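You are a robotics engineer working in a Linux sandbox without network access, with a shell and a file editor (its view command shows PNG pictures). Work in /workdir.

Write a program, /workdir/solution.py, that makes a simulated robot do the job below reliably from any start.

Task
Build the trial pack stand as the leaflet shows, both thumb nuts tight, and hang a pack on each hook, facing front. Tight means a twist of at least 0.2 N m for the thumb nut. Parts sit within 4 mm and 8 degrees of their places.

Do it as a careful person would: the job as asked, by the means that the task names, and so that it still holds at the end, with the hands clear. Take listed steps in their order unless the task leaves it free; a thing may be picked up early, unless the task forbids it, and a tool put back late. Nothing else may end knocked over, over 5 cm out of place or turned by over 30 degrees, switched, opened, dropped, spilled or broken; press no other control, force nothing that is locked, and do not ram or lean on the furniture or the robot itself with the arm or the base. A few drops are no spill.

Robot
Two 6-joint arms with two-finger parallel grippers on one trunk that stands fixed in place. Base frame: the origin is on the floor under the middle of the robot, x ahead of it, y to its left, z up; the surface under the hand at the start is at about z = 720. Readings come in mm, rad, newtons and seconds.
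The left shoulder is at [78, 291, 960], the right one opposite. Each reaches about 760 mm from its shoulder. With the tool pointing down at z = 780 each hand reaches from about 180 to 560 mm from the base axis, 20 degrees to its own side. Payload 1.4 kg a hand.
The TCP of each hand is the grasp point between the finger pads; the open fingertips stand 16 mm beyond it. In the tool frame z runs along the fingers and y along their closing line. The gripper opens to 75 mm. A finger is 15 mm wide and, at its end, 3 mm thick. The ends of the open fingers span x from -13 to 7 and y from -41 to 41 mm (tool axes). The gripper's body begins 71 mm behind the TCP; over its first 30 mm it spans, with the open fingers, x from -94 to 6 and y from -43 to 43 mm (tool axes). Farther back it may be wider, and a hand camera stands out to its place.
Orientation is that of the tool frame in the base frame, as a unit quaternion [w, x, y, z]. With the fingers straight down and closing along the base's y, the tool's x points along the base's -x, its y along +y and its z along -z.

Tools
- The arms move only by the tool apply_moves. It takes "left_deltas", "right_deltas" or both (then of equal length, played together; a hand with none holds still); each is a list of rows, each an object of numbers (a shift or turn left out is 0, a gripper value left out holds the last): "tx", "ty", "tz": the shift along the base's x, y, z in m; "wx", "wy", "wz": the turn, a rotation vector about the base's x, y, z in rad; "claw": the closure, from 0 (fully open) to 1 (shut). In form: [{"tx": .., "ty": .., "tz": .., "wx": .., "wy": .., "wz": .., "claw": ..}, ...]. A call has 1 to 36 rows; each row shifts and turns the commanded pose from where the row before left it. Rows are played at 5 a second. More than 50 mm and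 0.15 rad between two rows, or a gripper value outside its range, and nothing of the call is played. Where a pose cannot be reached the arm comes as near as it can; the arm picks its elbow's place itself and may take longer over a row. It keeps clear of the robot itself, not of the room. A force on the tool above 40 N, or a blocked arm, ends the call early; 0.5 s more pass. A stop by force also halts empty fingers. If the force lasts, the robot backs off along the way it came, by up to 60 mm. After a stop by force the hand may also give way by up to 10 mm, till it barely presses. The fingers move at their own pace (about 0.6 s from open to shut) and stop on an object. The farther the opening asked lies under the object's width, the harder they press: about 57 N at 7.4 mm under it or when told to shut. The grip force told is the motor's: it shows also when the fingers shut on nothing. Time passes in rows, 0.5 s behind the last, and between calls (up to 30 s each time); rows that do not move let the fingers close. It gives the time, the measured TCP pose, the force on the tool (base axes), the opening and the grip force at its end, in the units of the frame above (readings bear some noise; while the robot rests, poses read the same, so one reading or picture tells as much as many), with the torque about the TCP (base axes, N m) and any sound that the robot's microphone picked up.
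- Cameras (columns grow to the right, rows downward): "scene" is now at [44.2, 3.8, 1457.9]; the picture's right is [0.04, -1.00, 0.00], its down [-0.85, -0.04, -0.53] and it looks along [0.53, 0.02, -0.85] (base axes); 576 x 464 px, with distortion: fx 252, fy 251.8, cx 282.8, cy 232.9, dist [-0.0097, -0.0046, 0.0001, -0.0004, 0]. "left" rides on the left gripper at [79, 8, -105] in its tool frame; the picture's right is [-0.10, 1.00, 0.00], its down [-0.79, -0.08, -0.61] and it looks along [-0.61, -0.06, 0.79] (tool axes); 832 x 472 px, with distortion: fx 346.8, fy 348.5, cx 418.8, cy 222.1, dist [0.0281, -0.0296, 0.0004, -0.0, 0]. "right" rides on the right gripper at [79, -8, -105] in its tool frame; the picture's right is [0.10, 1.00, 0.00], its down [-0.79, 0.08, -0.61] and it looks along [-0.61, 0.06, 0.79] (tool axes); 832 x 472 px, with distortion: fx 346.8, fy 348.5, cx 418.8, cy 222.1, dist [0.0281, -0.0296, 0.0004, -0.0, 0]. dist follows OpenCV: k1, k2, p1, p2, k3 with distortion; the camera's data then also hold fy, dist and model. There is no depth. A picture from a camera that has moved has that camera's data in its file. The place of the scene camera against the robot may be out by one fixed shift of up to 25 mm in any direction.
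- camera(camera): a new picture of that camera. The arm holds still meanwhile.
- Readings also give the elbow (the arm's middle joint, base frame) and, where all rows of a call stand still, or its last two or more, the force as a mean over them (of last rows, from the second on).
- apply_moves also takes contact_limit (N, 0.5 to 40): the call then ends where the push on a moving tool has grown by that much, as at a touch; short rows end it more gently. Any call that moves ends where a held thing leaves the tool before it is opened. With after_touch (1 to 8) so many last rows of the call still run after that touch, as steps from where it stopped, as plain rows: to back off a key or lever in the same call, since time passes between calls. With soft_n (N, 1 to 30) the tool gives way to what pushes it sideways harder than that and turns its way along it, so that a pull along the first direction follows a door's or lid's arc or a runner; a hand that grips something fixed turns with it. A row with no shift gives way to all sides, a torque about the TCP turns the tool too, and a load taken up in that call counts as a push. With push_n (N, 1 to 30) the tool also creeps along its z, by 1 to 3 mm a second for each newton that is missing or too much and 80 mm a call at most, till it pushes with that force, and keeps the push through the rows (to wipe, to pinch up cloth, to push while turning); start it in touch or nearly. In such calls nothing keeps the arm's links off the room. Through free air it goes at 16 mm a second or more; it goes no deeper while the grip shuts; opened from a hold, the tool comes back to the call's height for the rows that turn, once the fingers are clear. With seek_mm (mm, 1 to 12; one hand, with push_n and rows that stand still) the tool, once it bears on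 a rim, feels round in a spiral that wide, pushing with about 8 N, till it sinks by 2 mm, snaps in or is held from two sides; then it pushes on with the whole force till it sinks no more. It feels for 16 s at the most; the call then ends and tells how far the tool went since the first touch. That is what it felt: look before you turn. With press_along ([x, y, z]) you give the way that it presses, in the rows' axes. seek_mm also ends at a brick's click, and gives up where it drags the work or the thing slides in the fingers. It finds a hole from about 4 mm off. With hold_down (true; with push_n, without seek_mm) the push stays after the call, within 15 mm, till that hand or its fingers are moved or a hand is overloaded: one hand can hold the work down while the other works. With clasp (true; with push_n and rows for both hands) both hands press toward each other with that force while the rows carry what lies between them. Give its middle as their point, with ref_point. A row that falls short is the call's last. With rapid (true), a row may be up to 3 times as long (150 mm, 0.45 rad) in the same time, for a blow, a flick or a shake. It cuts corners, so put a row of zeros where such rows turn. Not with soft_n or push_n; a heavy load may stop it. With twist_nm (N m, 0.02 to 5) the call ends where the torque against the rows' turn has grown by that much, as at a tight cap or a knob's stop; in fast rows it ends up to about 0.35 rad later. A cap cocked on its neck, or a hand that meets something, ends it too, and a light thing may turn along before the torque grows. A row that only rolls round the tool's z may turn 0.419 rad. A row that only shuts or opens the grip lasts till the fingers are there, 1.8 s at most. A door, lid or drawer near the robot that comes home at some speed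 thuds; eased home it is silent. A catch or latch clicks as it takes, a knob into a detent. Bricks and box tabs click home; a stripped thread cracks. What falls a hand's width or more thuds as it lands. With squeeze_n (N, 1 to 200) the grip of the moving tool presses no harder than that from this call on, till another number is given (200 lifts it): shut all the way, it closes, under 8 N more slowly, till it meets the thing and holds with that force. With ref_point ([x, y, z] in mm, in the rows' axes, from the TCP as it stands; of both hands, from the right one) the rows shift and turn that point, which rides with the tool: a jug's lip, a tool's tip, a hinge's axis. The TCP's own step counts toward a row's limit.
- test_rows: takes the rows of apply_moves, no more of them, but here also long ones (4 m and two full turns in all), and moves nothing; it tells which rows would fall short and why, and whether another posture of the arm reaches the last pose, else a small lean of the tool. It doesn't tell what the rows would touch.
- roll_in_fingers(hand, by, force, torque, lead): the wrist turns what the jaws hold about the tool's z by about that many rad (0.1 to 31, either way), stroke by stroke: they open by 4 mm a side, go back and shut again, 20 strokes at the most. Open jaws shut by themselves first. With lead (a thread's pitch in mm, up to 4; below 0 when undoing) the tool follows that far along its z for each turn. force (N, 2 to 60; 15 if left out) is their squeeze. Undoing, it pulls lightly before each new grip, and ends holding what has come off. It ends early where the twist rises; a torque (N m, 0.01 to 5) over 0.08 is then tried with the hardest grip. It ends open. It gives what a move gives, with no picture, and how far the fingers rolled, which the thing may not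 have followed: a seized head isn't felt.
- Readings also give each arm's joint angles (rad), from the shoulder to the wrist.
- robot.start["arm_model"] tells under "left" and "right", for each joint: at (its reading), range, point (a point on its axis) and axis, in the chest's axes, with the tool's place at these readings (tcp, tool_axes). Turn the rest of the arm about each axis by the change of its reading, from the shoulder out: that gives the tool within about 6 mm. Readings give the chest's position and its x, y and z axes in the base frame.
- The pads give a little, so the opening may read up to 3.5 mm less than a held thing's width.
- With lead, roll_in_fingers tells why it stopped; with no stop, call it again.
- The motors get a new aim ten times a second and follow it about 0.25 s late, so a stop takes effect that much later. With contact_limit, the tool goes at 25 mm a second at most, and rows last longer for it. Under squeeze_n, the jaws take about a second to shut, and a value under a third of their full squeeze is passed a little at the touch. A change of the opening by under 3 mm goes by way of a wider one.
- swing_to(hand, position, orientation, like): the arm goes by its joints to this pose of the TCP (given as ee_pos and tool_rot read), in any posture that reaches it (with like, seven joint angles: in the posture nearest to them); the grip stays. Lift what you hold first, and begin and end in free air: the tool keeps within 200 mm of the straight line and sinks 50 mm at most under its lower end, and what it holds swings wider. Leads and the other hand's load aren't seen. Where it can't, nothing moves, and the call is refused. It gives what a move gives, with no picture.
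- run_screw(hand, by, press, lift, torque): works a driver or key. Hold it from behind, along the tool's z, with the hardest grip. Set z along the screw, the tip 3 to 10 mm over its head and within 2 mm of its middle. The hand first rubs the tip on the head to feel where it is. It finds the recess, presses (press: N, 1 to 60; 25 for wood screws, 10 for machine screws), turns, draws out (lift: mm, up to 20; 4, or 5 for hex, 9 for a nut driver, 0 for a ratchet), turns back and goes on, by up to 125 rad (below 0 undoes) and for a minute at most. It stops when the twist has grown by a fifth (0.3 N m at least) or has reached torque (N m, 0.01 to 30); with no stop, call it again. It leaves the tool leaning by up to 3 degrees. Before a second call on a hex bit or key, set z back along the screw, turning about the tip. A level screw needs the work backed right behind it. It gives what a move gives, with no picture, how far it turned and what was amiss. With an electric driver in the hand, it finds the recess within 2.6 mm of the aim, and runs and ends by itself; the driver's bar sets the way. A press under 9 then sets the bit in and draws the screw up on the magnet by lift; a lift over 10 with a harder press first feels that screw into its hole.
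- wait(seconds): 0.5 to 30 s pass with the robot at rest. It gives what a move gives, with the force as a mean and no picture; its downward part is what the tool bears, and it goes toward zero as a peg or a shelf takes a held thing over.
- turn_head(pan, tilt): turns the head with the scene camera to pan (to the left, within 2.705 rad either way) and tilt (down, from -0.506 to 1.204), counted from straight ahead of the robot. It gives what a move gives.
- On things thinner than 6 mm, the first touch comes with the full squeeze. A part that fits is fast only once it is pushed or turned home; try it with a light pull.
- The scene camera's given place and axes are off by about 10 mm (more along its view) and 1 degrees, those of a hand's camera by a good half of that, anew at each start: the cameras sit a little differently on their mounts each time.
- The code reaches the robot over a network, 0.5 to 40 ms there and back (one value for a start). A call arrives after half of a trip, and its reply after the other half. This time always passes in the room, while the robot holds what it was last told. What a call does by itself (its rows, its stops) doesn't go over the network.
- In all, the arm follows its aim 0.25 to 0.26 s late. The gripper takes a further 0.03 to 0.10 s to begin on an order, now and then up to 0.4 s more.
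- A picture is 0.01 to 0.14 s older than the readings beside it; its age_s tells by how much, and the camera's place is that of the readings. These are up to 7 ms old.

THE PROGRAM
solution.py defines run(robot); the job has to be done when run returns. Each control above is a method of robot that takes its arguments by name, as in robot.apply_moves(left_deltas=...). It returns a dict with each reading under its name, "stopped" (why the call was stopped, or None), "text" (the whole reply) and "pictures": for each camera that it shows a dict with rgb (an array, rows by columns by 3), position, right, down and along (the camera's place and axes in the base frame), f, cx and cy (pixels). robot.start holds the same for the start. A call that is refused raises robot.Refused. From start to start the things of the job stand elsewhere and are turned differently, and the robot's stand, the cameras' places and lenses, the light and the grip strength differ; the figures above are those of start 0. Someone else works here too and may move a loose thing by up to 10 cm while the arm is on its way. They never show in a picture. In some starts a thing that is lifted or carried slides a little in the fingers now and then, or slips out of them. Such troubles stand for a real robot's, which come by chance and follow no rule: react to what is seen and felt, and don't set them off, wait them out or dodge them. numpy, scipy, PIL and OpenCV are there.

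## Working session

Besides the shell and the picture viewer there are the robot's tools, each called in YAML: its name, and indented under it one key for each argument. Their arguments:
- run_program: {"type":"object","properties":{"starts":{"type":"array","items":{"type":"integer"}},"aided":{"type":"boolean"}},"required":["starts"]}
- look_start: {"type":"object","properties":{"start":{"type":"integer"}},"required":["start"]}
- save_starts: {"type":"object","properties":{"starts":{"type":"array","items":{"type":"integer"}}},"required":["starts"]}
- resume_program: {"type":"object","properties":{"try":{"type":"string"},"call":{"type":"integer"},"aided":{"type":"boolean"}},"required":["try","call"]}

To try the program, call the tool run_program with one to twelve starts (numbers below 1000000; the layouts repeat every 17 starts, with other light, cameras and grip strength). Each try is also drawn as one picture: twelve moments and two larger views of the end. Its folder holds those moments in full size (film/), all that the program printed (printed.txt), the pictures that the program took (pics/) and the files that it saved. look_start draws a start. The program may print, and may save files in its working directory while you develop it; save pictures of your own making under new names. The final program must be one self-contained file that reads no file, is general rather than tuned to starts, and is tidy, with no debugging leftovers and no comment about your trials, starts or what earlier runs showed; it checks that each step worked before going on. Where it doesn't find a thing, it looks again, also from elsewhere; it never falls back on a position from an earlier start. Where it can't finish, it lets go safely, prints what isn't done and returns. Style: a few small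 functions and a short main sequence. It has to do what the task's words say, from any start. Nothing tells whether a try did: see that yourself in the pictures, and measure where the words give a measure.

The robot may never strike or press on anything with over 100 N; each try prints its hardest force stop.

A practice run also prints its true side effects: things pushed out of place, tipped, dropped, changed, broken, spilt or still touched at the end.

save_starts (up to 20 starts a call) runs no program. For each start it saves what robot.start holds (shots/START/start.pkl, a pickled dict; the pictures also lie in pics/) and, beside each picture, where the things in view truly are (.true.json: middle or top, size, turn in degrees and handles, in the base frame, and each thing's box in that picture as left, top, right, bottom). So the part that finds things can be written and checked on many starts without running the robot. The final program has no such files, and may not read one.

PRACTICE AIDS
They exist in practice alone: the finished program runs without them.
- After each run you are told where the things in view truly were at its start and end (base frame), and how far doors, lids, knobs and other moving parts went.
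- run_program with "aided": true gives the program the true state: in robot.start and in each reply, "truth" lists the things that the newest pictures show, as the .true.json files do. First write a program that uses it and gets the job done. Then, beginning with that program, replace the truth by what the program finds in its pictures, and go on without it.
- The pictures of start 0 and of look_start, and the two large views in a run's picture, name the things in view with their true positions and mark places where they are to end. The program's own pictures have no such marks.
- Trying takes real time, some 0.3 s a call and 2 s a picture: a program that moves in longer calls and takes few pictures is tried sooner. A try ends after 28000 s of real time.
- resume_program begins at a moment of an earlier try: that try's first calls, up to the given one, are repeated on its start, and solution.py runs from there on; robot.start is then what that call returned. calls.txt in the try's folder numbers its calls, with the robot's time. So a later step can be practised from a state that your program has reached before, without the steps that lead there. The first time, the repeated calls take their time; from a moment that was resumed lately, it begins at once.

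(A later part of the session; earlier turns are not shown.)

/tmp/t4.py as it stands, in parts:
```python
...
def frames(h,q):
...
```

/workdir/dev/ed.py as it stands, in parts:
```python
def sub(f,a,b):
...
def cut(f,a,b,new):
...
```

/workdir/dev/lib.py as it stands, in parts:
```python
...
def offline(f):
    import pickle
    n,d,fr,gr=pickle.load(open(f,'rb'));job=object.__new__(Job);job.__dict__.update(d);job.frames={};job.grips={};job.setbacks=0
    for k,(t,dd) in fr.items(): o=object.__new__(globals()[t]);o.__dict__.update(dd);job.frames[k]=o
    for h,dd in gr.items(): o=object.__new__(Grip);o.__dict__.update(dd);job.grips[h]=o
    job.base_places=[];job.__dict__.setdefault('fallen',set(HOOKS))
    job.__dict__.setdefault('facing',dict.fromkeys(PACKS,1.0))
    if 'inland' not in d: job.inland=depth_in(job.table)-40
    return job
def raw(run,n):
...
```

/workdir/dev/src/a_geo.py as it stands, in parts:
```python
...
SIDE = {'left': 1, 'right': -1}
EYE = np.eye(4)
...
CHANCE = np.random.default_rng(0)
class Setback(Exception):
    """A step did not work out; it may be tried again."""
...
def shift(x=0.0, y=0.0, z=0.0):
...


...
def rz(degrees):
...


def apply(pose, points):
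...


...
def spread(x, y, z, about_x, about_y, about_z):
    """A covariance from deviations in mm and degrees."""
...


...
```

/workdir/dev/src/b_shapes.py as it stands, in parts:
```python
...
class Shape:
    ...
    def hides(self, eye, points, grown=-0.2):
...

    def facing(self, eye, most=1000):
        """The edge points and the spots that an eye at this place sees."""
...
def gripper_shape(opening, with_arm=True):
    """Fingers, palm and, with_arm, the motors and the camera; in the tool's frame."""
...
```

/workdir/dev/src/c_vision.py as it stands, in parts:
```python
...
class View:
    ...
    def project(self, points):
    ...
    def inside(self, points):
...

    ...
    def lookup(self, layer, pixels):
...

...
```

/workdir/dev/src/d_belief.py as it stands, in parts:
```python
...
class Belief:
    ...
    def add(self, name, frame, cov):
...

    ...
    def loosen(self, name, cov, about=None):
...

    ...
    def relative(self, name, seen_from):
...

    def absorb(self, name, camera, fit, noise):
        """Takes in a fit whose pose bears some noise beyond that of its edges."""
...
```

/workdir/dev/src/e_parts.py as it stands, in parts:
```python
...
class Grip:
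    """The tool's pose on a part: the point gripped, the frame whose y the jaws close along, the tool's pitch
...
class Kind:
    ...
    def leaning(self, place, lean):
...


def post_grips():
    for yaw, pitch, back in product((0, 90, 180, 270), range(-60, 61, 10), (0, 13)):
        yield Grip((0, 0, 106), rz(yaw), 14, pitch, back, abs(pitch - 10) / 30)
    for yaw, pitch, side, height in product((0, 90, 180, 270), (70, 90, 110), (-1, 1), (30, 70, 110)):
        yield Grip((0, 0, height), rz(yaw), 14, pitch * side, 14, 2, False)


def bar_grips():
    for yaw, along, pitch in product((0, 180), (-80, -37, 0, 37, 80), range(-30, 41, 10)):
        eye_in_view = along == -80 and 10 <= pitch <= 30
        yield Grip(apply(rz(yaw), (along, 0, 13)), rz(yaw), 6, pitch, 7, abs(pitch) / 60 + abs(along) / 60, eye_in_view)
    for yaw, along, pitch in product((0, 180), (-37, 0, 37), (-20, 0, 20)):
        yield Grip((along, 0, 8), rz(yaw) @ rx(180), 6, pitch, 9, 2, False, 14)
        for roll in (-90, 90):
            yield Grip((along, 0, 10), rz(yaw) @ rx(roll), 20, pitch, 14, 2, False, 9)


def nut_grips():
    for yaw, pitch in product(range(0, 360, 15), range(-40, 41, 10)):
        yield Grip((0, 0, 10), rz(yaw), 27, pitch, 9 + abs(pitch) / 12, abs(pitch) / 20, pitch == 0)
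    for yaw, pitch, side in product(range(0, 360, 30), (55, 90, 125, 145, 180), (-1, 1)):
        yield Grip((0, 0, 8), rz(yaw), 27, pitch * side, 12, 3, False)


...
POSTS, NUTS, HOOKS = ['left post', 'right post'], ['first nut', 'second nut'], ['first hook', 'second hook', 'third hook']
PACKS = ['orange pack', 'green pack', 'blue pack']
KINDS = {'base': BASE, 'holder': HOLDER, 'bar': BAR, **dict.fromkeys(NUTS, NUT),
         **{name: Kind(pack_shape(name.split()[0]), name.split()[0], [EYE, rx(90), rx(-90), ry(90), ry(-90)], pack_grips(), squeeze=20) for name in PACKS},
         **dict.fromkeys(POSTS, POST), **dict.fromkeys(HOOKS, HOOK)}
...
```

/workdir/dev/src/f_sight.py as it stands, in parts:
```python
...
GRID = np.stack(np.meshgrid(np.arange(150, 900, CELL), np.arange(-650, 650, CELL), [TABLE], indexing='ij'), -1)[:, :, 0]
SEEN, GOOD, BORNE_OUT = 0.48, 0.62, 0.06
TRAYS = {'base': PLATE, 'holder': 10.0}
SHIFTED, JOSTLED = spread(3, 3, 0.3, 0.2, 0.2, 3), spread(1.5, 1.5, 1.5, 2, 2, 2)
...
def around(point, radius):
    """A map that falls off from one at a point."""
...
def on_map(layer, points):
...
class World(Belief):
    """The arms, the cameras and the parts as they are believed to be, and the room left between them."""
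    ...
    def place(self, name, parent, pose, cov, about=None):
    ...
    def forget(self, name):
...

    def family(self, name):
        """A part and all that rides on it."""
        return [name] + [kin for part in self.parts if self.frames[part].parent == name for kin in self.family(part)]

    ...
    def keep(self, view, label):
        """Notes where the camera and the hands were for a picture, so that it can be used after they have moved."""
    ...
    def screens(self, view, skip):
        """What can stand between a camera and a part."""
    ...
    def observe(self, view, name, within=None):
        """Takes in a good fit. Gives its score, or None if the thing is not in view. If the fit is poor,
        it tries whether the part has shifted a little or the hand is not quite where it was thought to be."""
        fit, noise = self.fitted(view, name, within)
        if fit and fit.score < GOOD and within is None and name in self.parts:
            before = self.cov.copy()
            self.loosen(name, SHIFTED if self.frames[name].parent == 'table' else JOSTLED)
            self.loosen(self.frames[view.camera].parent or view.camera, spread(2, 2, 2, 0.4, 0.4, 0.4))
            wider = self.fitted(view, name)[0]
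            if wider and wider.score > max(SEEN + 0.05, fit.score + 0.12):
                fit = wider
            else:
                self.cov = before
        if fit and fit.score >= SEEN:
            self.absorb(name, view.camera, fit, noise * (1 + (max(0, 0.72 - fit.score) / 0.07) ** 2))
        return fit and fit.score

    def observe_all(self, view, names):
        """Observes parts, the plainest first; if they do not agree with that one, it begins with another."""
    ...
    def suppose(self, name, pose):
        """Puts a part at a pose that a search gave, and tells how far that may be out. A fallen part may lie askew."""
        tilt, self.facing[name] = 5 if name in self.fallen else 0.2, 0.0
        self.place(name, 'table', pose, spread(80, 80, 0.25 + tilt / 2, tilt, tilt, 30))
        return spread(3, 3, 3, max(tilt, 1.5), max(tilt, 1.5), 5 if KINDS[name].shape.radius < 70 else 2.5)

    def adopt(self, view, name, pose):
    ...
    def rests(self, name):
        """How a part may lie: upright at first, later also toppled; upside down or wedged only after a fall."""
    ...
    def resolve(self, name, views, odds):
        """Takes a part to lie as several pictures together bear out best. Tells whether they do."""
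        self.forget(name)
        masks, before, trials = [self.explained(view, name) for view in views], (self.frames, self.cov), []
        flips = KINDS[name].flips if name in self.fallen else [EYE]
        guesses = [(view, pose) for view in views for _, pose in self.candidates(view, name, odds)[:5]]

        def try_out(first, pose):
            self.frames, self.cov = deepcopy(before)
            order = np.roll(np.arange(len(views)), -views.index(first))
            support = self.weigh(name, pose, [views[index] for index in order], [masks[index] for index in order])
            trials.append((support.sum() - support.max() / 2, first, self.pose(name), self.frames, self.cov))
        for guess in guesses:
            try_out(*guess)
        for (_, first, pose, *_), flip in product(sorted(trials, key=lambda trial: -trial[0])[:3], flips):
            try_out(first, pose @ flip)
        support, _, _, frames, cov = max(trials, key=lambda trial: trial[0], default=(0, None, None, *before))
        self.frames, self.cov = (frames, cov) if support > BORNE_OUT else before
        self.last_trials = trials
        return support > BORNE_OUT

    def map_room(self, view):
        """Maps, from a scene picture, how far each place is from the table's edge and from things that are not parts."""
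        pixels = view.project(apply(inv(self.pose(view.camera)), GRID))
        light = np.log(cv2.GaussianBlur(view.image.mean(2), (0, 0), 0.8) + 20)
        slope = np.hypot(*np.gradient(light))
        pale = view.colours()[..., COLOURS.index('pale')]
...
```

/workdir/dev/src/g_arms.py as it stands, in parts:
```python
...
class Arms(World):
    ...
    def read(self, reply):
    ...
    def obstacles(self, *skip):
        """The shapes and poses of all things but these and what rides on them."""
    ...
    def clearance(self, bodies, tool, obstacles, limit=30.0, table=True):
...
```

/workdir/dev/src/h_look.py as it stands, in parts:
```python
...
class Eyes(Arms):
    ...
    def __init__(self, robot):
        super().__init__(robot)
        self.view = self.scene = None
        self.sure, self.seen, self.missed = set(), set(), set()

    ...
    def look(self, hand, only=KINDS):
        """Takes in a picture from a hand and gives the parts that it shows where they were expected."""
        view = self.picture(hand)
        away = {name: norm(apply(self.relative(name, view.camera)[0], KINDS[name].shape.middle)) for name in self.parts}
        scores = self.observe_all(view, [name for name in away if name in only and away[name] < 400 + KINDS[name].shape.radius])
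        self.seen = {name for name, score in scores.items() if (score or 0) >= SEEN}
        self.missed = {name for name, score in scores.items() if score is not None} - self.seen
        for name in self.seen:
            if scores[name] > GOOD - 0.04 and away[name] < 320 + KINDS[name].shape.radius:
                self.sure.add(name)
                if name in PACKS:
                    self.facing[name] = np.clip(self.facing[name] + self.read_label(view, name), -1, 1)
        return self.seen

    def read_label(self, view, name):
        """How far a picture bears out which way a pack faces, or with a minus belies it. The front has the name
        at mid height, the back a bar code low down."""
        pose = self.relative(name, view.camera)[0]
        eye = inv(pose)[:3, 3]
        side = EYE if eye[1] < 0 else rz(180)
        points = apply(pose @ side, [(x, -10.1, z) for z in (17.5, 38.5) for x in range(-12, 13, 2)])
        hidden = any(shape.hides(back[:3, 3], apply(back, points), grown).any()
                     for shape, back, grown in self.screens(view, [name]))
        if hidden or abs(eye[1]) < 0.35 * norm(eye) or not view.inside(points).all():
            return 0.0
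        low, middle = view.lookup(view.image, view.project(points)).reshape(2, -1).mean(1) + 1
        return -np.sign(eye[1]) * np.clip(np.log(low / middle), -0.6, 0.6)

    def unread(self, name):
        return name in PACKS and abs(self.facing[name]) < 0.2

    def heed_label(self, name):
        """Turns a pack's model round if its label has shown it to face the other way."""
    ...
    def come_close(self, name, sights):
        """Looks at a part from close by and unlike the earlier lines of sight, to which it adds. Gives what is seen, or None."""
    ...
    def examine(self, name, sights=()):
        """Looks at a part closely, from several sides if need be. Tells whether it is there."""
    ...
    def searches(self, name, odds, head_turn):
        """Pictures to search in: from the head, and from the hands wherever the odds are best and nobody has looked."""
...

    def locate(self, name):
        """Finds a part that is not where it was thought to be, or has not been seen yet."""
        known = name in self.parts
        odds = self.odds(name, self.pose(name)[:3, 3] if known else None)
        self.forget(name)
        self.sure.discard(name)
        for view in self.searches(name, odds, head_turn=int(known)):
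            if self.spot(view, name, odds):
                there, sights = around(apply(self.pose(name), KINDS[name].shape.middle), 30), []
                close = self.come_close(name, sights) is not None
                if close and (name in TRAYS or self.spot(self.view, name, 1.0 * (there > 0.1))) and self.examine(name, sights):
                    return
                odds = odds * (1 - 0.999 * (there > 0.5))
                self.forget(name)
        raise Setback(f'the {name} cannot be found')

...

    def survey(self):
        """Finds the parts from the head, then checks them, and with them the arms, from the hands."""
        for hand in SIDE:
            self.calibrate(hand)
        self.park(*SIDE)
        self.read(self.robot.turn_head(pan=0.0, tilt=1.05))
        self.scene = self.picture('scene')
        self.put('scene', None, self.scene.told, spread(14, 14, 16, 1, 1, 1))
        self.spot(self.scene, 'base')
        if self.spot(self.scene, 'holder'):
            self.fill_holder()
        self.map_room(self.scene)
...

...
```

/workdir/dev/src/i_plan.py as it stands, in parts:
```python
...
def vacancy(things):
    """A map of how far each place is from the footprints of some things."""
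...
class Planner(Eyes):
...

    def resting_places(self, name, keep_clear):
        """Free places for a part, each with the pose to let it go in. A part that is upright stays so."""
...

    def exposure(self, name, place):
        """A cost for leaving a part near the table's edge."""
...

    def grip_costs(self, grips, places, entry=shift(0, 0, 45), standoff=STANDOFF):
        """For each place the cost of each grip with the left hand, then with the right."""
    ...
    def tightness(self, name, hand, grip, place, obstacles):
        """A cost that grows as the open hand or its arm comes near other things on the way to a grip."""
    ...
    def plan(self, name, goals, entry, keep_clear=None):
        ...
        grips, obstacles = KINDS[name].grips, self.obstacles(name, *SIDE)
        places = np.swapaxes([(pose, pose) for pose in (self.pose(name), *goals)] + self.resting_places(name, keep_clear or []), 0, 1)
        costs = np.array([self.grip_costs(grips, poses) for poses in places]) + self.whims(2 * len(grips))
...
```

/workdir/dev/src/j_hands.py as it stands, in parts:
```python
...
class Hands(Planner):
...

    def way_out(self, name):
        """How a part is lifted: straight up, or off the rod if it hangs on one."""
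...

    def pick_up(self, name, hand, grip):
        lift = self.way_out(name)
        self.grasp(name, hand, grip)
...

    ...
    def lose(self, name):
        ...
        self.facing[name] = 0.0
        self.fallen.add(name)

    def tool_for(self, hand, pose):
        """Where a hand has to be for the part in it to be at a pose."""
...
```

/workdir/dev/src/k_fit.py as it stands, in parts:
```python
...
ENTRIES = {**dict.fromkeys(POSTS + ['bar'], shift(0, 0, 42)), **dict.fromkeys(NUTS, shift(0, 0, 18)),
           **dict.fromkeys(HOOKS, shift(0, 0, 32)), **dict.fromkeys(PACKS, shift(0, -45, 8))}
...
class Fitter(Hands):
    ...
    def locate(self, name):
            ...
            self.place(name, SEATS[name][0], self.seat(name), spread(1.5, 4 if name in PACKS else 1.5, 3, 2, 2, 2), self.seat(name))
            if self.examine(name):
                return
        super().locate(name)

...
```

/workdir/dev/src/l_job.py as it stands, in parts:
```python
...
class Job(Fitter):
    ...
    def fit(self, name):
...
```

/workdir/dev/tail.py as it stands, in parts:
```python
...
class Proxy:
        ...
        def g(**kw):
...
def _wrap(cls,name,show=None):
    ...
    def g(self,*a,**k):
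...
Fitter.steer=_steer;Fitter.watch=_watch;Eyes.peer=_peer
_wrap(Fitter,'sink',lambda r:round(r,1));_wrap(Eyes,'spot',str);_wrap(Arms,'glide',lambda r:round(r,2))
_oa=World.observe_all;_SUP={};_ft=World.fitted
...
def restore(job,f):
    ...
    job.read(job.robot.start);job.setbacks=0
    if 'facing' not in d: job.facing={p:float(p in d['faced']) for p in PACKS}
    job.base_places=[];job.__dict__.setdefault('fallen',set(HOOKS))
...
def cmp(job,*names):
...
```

```bash
cd /workdir/dev; cat > /tmp/w2.py <<'E'
import sys;sys.path.insert(0,'/workdir/dev')
from lib import *
import time
np.set_printoptions(precision=1,suppress=True)
j=offline('/workdir/runs/051_start37/ck_0423.pkl');name='bar';K=KINDS[name]
P=j.resting_places(name,[]);print(len(P))
pl=np.array([p for p,l in P]);ld=np.array([l for p,l in P])
up=pl[:,2,2]>.9;print('upright',up.sum(),'leaning',sum(not np.allclose(a,b) for a,b in zip(pl[up],ld[up])))
side=[g for g in K.grips if g.width==20];c=j.grip_costs(side,ld[up]);print('side grips feasible',np.isfinite(c).sum(),np.isfinite(c).any(1).sum())
obs=j.obstacles(name,*SIDE);hs=list(product(SIDE,side))
for r,k in zip(*np.nonzero(np.isfinite(c))):
    print(ld[up][r][:2,3],hs[k][0],hs[k][1].pitch,round(c[r,k],1),round(j.tightness(name,*hs[k],ld[up][r],obs),1))
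free=np.minimum(j.floor+5,vacancy(j.obstacles(name,*SIDE)));cv2.imwrite('/tmp/a.png',cv2.resize(np.clip(free*3,0,255).astype(np.uint8)[::-1,::-1],None,fx=3,fy=3))
E
python3 /tmp/w2.py | head -40; cat /tmp/t17.py
```

```text
287
upright 85 leaning 42
side grips feasible 80 14
[549.6  -2.3] left 0 1.8 inf
[549.6  -2.3] left 0 1.7 inf
[549.6  -2.3] left 0 1.7 1.4
[549.6  -2.3] left 0 1.8 inf
[549.6  -2.3] left 0 1.8 inf
[549.6  -2.3] left 0 1.8 2.1
[549.6  -2.3] right 0 6.7 inf
[549.6  -2.3] right 0 2.5 inf
[564.   15.8] left 0 1.7 inf
[564.   15.8] left 0 1.8 inf
[564.   15.8] left 0 1.9 inf
[564.   15.8] left 0 2.0 inf
[564.   15.8] left 0 2.1 inf
[564.   15.8] left 0 2.2 inf
[564.   15.8] right 0 3.6 inf
[564.   15.8] right 0 2.3 inf
[564.   15.8] right 0 1.9 inf
[ 394.6 -153.9] left 0 2.8 inf
[ 394.6 -153.9] left 0 2.1 inf
[ 394.6 -153.9] left 0 1.8 inf
[ 394.6 -153.9] left 0 1.7 inf
[570.   48.5] left 0 1.8 inf
[570.   48.5] left 0 1.7 inf
[570.   48.5] left 0 1.7 inf
[570.   48.5] left 0 1.8 inf
[570.   48.5] left 0 1.8 inf
[570.   48.5] left 0 1.8 inf
[554.6   7.9] left 0 1.8 inf
[554.6   7.9] left 0 1.8 inf
[554.6   7.9] left 0 1.8 inf
[554.6   7.9] left 0 1.7 inf
[554.6   7.9] left 0 1.8 inf
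[554.6   7.9] left 0 1.8 inf
[554.6   7.9] right 0 3.1 inf
[ 279.1 -126.6] left 0 3.5 inf
[ 279.1 -126.6] right 0 2.9 inf
[ 279.1 -126.6] right 0 2.0 inf
import sys;sys.path.insert(0,'/workdir/dev')
from lib import *
import re
def chain(j,name):
    seat=finished(name,j.pose('base'));entry=ENTRIES[name];out=''
    for k in range(5):
        try: hand,grip,S,place,last=j.plan(name,[seat@tw for tw in KINDS[name].twins],seat@entry@inv(seat))
        except Setback as e: return out+'X'
        out+=f'{hand[0]}{grip.pitch}'+('.' if last else '>')
        if last: return out
        out+='~'*(not np.allclose(S,place,atol=.01));j.place(name,'table',S,SHIFTED)
R='/workdir/runs/048_start11';L=open(R+'/log.txt').read()
for name in sys.argv[1:]:
    m=re.search(f'checkpoint {name} call (\\d+)',L)
    for r,rest in enumerate(KINDS[name].rests):
        o=[];t=time.time()
        for x,y,yaw in ((300,250,0),(280,50,100),(420,300,200),(270,-60,290)):
            j=offline(f'{R}/ck_{int(m[1]):04d}.pkl')
            for n in j.loose_parts():
                if n!=name: j.forget(n)
            j.place(name,'table',shift(x,y,TABLE)@rz(yaw)@rest,SHIFTED);o.append(chain(j,name))
        print(name,r,*o,round(time.time()-t),'s',flush=True)
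```

```bash
cd /workdir/dev; python3 - <<'E'
from ed import sub,cut
sub('f_sight.py',"0.48, 0.62, 0.06","0.48, 0.62, 0.025")
sub('f_sight.py',"""        self.last_trials = trials
        return support > BORNE_OUT
""","""        self.last_trials = trials
        if support > BORNE_OUT:
            self.loosen(name, JOSTLED if name in self.fallen else SHIFTED)
            self.facing[name] = 0.0
        else:
            self.forget(name)
        return name in self.parts
""")
sub('f_sight.py',"""        support, _, _, frames, cov = max(trials, key=lambda trial: trial[0], default=(0, None, None, *before))
        self.frames, self.cov = (frames, cov) if support > BORNE_OUT else before
""","""        support, _, _, self.frames, self.cov = max([(BORNE_OUT, None, None, *before), *trials], key=lambda trial: trial[0])
""")
sub('f_sight.py',"""        \"\"\"Puts a part at a pose that a search gave, and tells how far that may be out. A fallen part may lie askew.\"\"\"
        tilt, self.facing[name] = 5 if name in self.fallen else 0.2, 0.0
        self.place(name, 'table', pose, spread(80, 80, 0.25 + tilt / 2, tilt, tilt, 30))
        return spread(3, 3, 3, max(tilt, 1.5), max(tilt, 1.5), 5 if KINDS[name].shape.radius < 70 else 2.5)
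""","""        \"\"\"Puts a part at a pose that a search gave, and tells how far that may be out.\"\"\"
        self.place(name, 'table', pose, spread(80, 80, 0.35, 0.2, 0.2, 30))
        self.facing[name] = 0.0
        return spread(3, 3, 3, 1.5, 1.5, 5 if KINDS[name].shape.radius < 70 else 2.5)
""")
sub('h_look.py',"self.sure, self.seen, self.missed = set(), set(), set()","self.sure, self.seen, self.missed, self.lost = set(), set(), set(), set()")
sub('h_look.py',"""        self.seen = {name for name, score in scores.items() if (score or 0) >= SEEN}
""","""        self.seen = {name for name, score in scores.items() if (score or 0) >= SEEN - 0.1 * self.askew(name)}
""")
sub('h_look.py',"""            if scores[name] > GOOD - 0.04 and away[name] < 320 + KINDS[name].shape.radius:
                self.sure.add(name)
                if name in PACKS:
                    self.facing[name] = np.clip(self.facing[name] + self.read_label(view, name), -1, 1)
        return self.seen
""","""            if scores[name] > GOOD - 0.04 and away[name] < 320 + KINDS[name].shape.radius:
                self.sure.add(name)
                self.read_label(view, name)
        return self.seen
""")
cut('h_look.py',"    def read_label(","    def unread(",'''    def read_label(self, view, name):
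        """Notes how far a picture bears out, or belies, which way a pack faces. Its front has the name at mid height,
        its back a bar code low down."""
        pose = self.relative(name, view.camera)[0]
        eye = inv(pose)[:3, 3]
        side = EYE if eye[1] < 0 else rz(180)
        points = apply(pose @ side, [(x, -10.1, z) for z in (17.5, 38.5) for x in range(-12, 13, 2)])
        if (name not in PACKS or abs(eye[1]) < 0.35 * norm(eye) or not view.inside(points).all()
                or any(shape.hides(back[:3, 3], apply(back, points), grown).any()
                       for shape, back, grown in self.screens(view, [name]))):
            return
        low, middle = view.lookup(view.image, view.project(points)).reshape(2, -1).mean(1) + 1
        vote = -np.sign(eye[1]) * np.clip(np.log(low / middle), -0.6, 0.6)
        self.facing[name] = np.clip(self.facing[name] + vote, -1, 1)

''')
sub('f_sight.py',"""    def family(self, name):
""","""    def askew(self, name):
        \"\"\"Whether a part lies where it fell, and so maybe against a ground on which it hardly shows.\"\"\"
        return name in self.fallen and self.frames[name].parent == 'table'

    def family(self, name):
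""")
sub('f_sight.py',"if fit and fit.score >= SEEN:\n            self.absorb(name, view.camera, fit, noise * (1","if fit and fit.score >= SEEN - 0.1 * self.askew(name):\n            self.absorb(name, view.camera, fit, noise * (1")
cut('h_look.py',"    def locate(self, name):","    def survey(",'''    def confirm(self, name, odds):
        """Looks from three sides at where a part seems to be, and fits it to all the pictures at once."""
        sights, views = [], []
        for count in range(3):
            if self.come_close(name, sights) is not None:
                views.append(self.keep(self.view, f'view {count}'))
        if not views or not self.resolve(name, views, odds):
            return False
        for view in views:
            self.read_label(view, name)
        self.sure.add(name)
        return True

    def locate(self, name):
        """Finds a part that is not where it was thought to be, or has not been seen yet."""
        known, shape = name in self.parts, KINDS[name].shape
        odds = self.odds(name, self.pose(name)[:3, 3] if known else None)
        self.forget(name)
        self.sure.discard(name)
        for view in self.searches(name, odds, head_turn=int(known)):
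            if self.resolve(name, [view], odds) if name in self.fallen else self.spot(view, name, odds):
                there = around(apply(self.pose(name), shape.middle), 25 + shape.radius / 2)
                if self.examine(name) if name in TRAYS else self.confirm(name, 1.0 * (there > 0.1)):
                    return self.lost.discard(name)
                odds = odds * (1 - 0.999 * (there > 0.7))
                self.forget(name)
        raise Setback(f'the {name} cannot be found')

    def find(self, name):
        """Makes sure that a part has been seen from close by."""
        if name in self.lost or name not in self.parts or name not in self.sure and not self.examine(name):
            self.locate(name)
        if self.unread(name):
            self.examine(name)
        self.heed_label(name)

''')
sub('j_hands.py',"""        self.fallen.add(name)
""","""        self.fallen.add(name)
        self.lost.add(name)
""")
sub('k_fit.py',"""            if self.examine(name):
                return
        super""","""            if self.examine(name):
                return self.lost.discard(name)
        super""")
# way out
cut('j_hands.py',"    def way_out(","    def pick_up(",'''    def way_out(self, name, tool):
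        """How a part is lifted: off the rod if it hangs on one, else straight up or, under the bar, aslant."""
        if self.frames[name].parent in HOOKS:
            return self.pose(name)[:3, :3] @ ENTRIES[name][:3, 3]
        ways, hand = [(0, 0, 45), (0, 0, 8) - 40 * tool[:3, 2]], [(gripper_shape(40), EYE)]
        rooms = [self.clearance(hand, shift(*way) @ tool, self.obstacles(name, *SIDE), 5) for way in ways]
        return ways[int(self.askew(name) and rooms[1] > rooms[0])]

''')
sub('j_hands.py',"lift = self.way_out(name)","lift = self.way_out(name, self.pose(name) @ grip.pose)")
# grips
sub('e_parts.py',"""product((0, 90, 180, 270), (70, 90, 110), (-1, 1), (30, 70, 110)):
        yield Grip((0, 0, height), rz(yaw), 14, pitch * side, 14, 2, False)""","""product((0, 90, 180, 270), (50, 70, 90, 110, 130), (-1, 1), (20, 50, 80, 110)):
        yield Grip((0, 0, height), rz(yaw), 14, pitch * side, 14, 2, False, 14)""")
sub('e_parts.py',"product((0, 180), (-37, 0, 37), (-20, 0, 20))","product((0, 180), (-103, -37, 0, 37, 103), (-30, 0, 30))")
sub('e_parts.py',"""(55, 90, 125, 145, 180), (-1, 1)):
        yield Grip((0, 0, 8), rz(yaw), 27, pitch * side, 12, 3, False)""","""(52, 70, 90, 110, 128, 145, 170), (-1, 1)):
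        yield Grip((0, 0, 8), rz(yaw), 27, pitch * side, 12, 3, False, 14)""")
# places
cut('i_plan.py',"    def resting_places(","    def exposure(",'''    def resting_places(self, name, keep_clear, count=240):
        """Free places for a part, each with the pose to let it go in. A part that is upright stays so."""
        kind = KINDS[name]
        manners = [(kind.rests[0], EYE)]
        if self.pose(name)[2, 2] < 0.7:
            manners, count = list(product(kind.rests[:1] * 3 + kind.rests[1:5], kind.leans)), 2 * count
        free = np.minimum(self.floor + 5, vacancy(self.obstacles(name, *SIDE) + keep_clear))
        spots = CHANCE.permutation(GRID[(free > 25) & (GRID[..., 0] < 580) & (np.abs(GRID[..., 1] - 80) < 400)])
        places = ((shift(*spot) @ rz(CHANCE.uniform(0, 360)) @ rest, lean)
                  for spot, (rest, lean) in islice(zip(cycle(spots), cycle(manners)), 22 * count))
        roomy = ((place, kind.leaning(place, lean)) for place, lean in places
                 if on_map(free, apply(place, kind.shape.dots)).min() > 20)
        return list(islice(roomy, count))

''')
sub('i_plan.py',"self.resting_places(name, keep_clear or []), 0, 1)","self.resting_places(name, keep_clear or [], 240 + 120 * min(3, self.setbacks)), 0, 1)")
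sub('tail.py',"    if 'facing' not in d:","    job.__dict__.setdefault('lost',set())\n    if 'facing' not in d:")
sub('tail.py',"_wrap(Fitter,'sink'","_rs=World.resolve\ndef _resolve(self,name,views,odds):\n    r=_rs(self,name,views,odds);T=sorted(self.last_trials,key=lambda t:-t[0]);self.last_trials=None\n    log('   RESOLVE',name,len(views),r,*(['%.3f'%T[0][0],apply(T[0][2],KINDS[name].shape.middle),T[0][2][:3,2]*10] if T else []))\n    if r and len(views)>1: cmp(self,name)\n    return r\nWorld.resolve=_resolve\n_wrap(Fitter,'sink'")
s=open('lib.py').read().replace("    job.__dict__.setdefault('facing'","    job.__dict__.setdefault('lost',set());job.__dict__.setdefault('facing'");open('lib.py','w').write(s)
E
cat > /tmp/r2.py <<'E'
import sys;sys.path.insert(0,'/workdir/dev')
from lib import *
import time,re
np.set_printoptions(precision=2,suppress=True,linewidth=200)
TN={'bar':'crossbar','post':'stand post','nut':'thumb nut','hook':'display hook'}
for run in sys.argv[1:]:
    log=open(f'/workdir/runs/{run}/log.txt').read();cnt=0
    for n,name in dict.fromkeys(re.findall(r'#(\d+) spot (\w+ post|bar|\w+ nut|\w+ hook)',log)):
        if not glob.glob(f'/workdir/runs/{run}/raw_{int(n):04d}.pkl') or (run[:3]!='051' and 'hook' not in name) or cnt>5: continue
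        j=raw(run,int(n));last=j.pose(name)[:3,3] if name in j.frames else None;j.forget(name);j.observe_all(j.view,[k for k in j.names if k!=name]);j.fallen.add(name);cnt+=1
        ck=offline(sorted(glob.glob(f'/workdir/runs/{run}/ck_*'))[1]);j.inland,j.floor=ck.inland,ck.floor
        t0=time.time();ok=j.resolve(name,[j.view],j.odds(name,last));T=sorted(j.last_trials,key=lambda t:-t[0])
        tr=[np.array(t['centre']) for t in j.truth if t['name']==TN[name.split()[-1]] and t['centre'][2]<745]
        m=apply(T[0][2],KINDS[name].shape.middle) if T else np.zeros(3)
        print(run[4:],n,name,ok,'%.0fs'%(time.time()-t0),T and round(T[0][0],3),m.round(),'err',min((m-t for t in tr),key=norm).round() if tr else 'not in view',flush=True)
E
(timeout 550 python3 /tmp/r2.py 051_start36 051_start37 051_start50 050_start24 > /tmp/o1 2>&1 & timeout 550 python3 /tmp/r2.py 051_start46 051_start42 048_start9 048_start11 > /tmp/o2 2>&1; wait); cat /tmp/o1 /tmp/o2
```

```text
(no output)
```

```bash
cd /workdir/dev; ls; wc -l src/*.py; cat script.py; cat /tmp/r2.py; ls -la /tmp/o1 /tmp/o2; ps aux | grep python | head
```

```text
bak
crop.py
dbg.py
ed.py
g1.pkl
g1.py
g2.py
g3.pkl
g3.py
g4.py
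g5.py
g6.py
g7.py
geo.py
head0.py
k0.py
lay.py
lg
lib.py
mk.sh
mont.py
near.py
ovs.py
script.py
script_drop.py
script_whole.py
shapes0.py
src
t1.py
t10.py
t11.py
t12.py
t13.py
t14.py
t15.py
t16.py
t2.py
t3.py
t4.py
t5.py
t6.py
t7.py
t8.py
t9.py
tail.py
v0.py
x1.py
   118 src/a_geo.py
   253 src/b_shapes.py
   189 src/c_vision.py
   183 src/d_belief.py
   100 src/e_parts.py
   280 src/f_sight.py
   247 src/g_arms.py
   219 src/h_look.py
   220 src/i_plan.py
   168 src/j_hands.py
   286 src/k_fit.py
   130 src/l_job.py
  2393 total
_rng=np.random.default_rng(int(abs(robot.start['left_ee_pos'][0]*10+robot.start['right_ee_pos'][1]*1000)))
_all=['left post','right post','bar','first nut','second nut','first hook','second hook','third hook']+PACKS
DROPS={n:_rng.uniform(0.1,0.95) for n in [_rng.choice(['left post','right post','bar','bar']),_rng.choice(NUTS),_rng.choice(HOOKS),_rng.choice(PACKS)]}
log('DROPS',DROPS);print('DROPS',{str(k):round(v,2) for k,v in DROPS.items()})
_fo=Arms.follow;_pr=Fitter.present
def _present(self,hand):
    name=self.held(hand)
    if name in NUTS and name in DROPS and UNDER:
        with suppress(Setback):
            self.travel(hand,aimed_at((350,60*SIDE[hand],960),-70*SIDE[hand],65))
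            ax=self.pose(name)[:3,2]
            self.peer(OTHER[hand],self.pose(name)[:3,3],lambda rays:-6*rays@ax,backs=(80,120,170));log('UNDER',self.robot.n)
            self.park(OTHER[hand])
            self.travel(hand,aimed_at((330,150*SIDE[hand],800),0,0))
    self._armed=True
    try: _pr(self,hand)
    finally: self._armed=False
def _follow(self,hand,path,**k):
    name=self.held(hand)
    if name in DROPS and getattr(self,'_armed',0):
        f=DROPS.pop(name);_fo(self,hand,path[:max(1,int(f*len(path)))],**k)
        log('DROP',name,self.pose(name)[:3,3]);self.jaws(hand,min(75,self.openings[hand]+14));self.jaws(hand,0)
        return 'dropped'
    return _fo(self,hand,path,**k)
UNDER=True
Arms.follow=_follow;Fitter.present=_present
whole(job,'survey','take_stock','set_base','clear_stand')
import sys;sys.path.insert(0,'/workdir/dev')
from lib import *
import time,re
np.set_printoptions(precision=2,suppress=True,linewidth=200)
TN={'bar':'crossbar','post':'stand post','nut':'thumb nut','hook':'display hook'}
for run in sys.argv[1:]:
    log=open(f'/workdir/runs/{run}/log.txt').read();cnt=0
    for n,name in dict.fromkeys(re.findall(r'#(\d+) spot (\w+ post|bar|\w+ nut|\w+ hook)',log)):
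        if not glob.glob(f'/workdir/runs/{run}/raw_{int(n):04d}.pkl') or (run[:3]!='051' and 'hook' not in name) or cnt>5: continue
        j=raw(run,int(n));last=j.pose(name)[:3,3] if name in j.frames else None;j.forget(name);j.observe_all(j.view,[k for k in j.names if k!=name]);j.fallen.add(name);cnt+=1
        ck=offline(sorted(glob.glob(f'/workdir/runs/{run}/ck_*'))[1]);j.inland,j.floor=ck.inland,ck.floor
        t0=time.time();ok=j.resolve(name,[j.view],j.odds(name,last));T=sorted(j.last_trials,key=lambda t:-t[0])
        tr=[np.array(t['centre']) for t in j.truth if t['name']==TN[name.split()[-1]] and t['centre'][2]<745]
        m=apply(T[0][2],KINDS[name].shape.middle) if T else np.zeros(3)
        print(run[4:],n,name,ok,'%.0fs'%(time.time()-t0),T and round(T[0][0],3),m.round(),'err',min((m-t for t in tr),key=norm).round() if tr else 'not in view',flush=True)
-rw-r--r-- 1 agent agent 0 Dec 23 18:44 /tmp/o1
-rw-r--r-- 1 agent agent 0 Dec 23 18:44 /tmp/o2
agent    11820  0.0  0.0   4320  2628 ?        S    18:44   0:00 grep python
```

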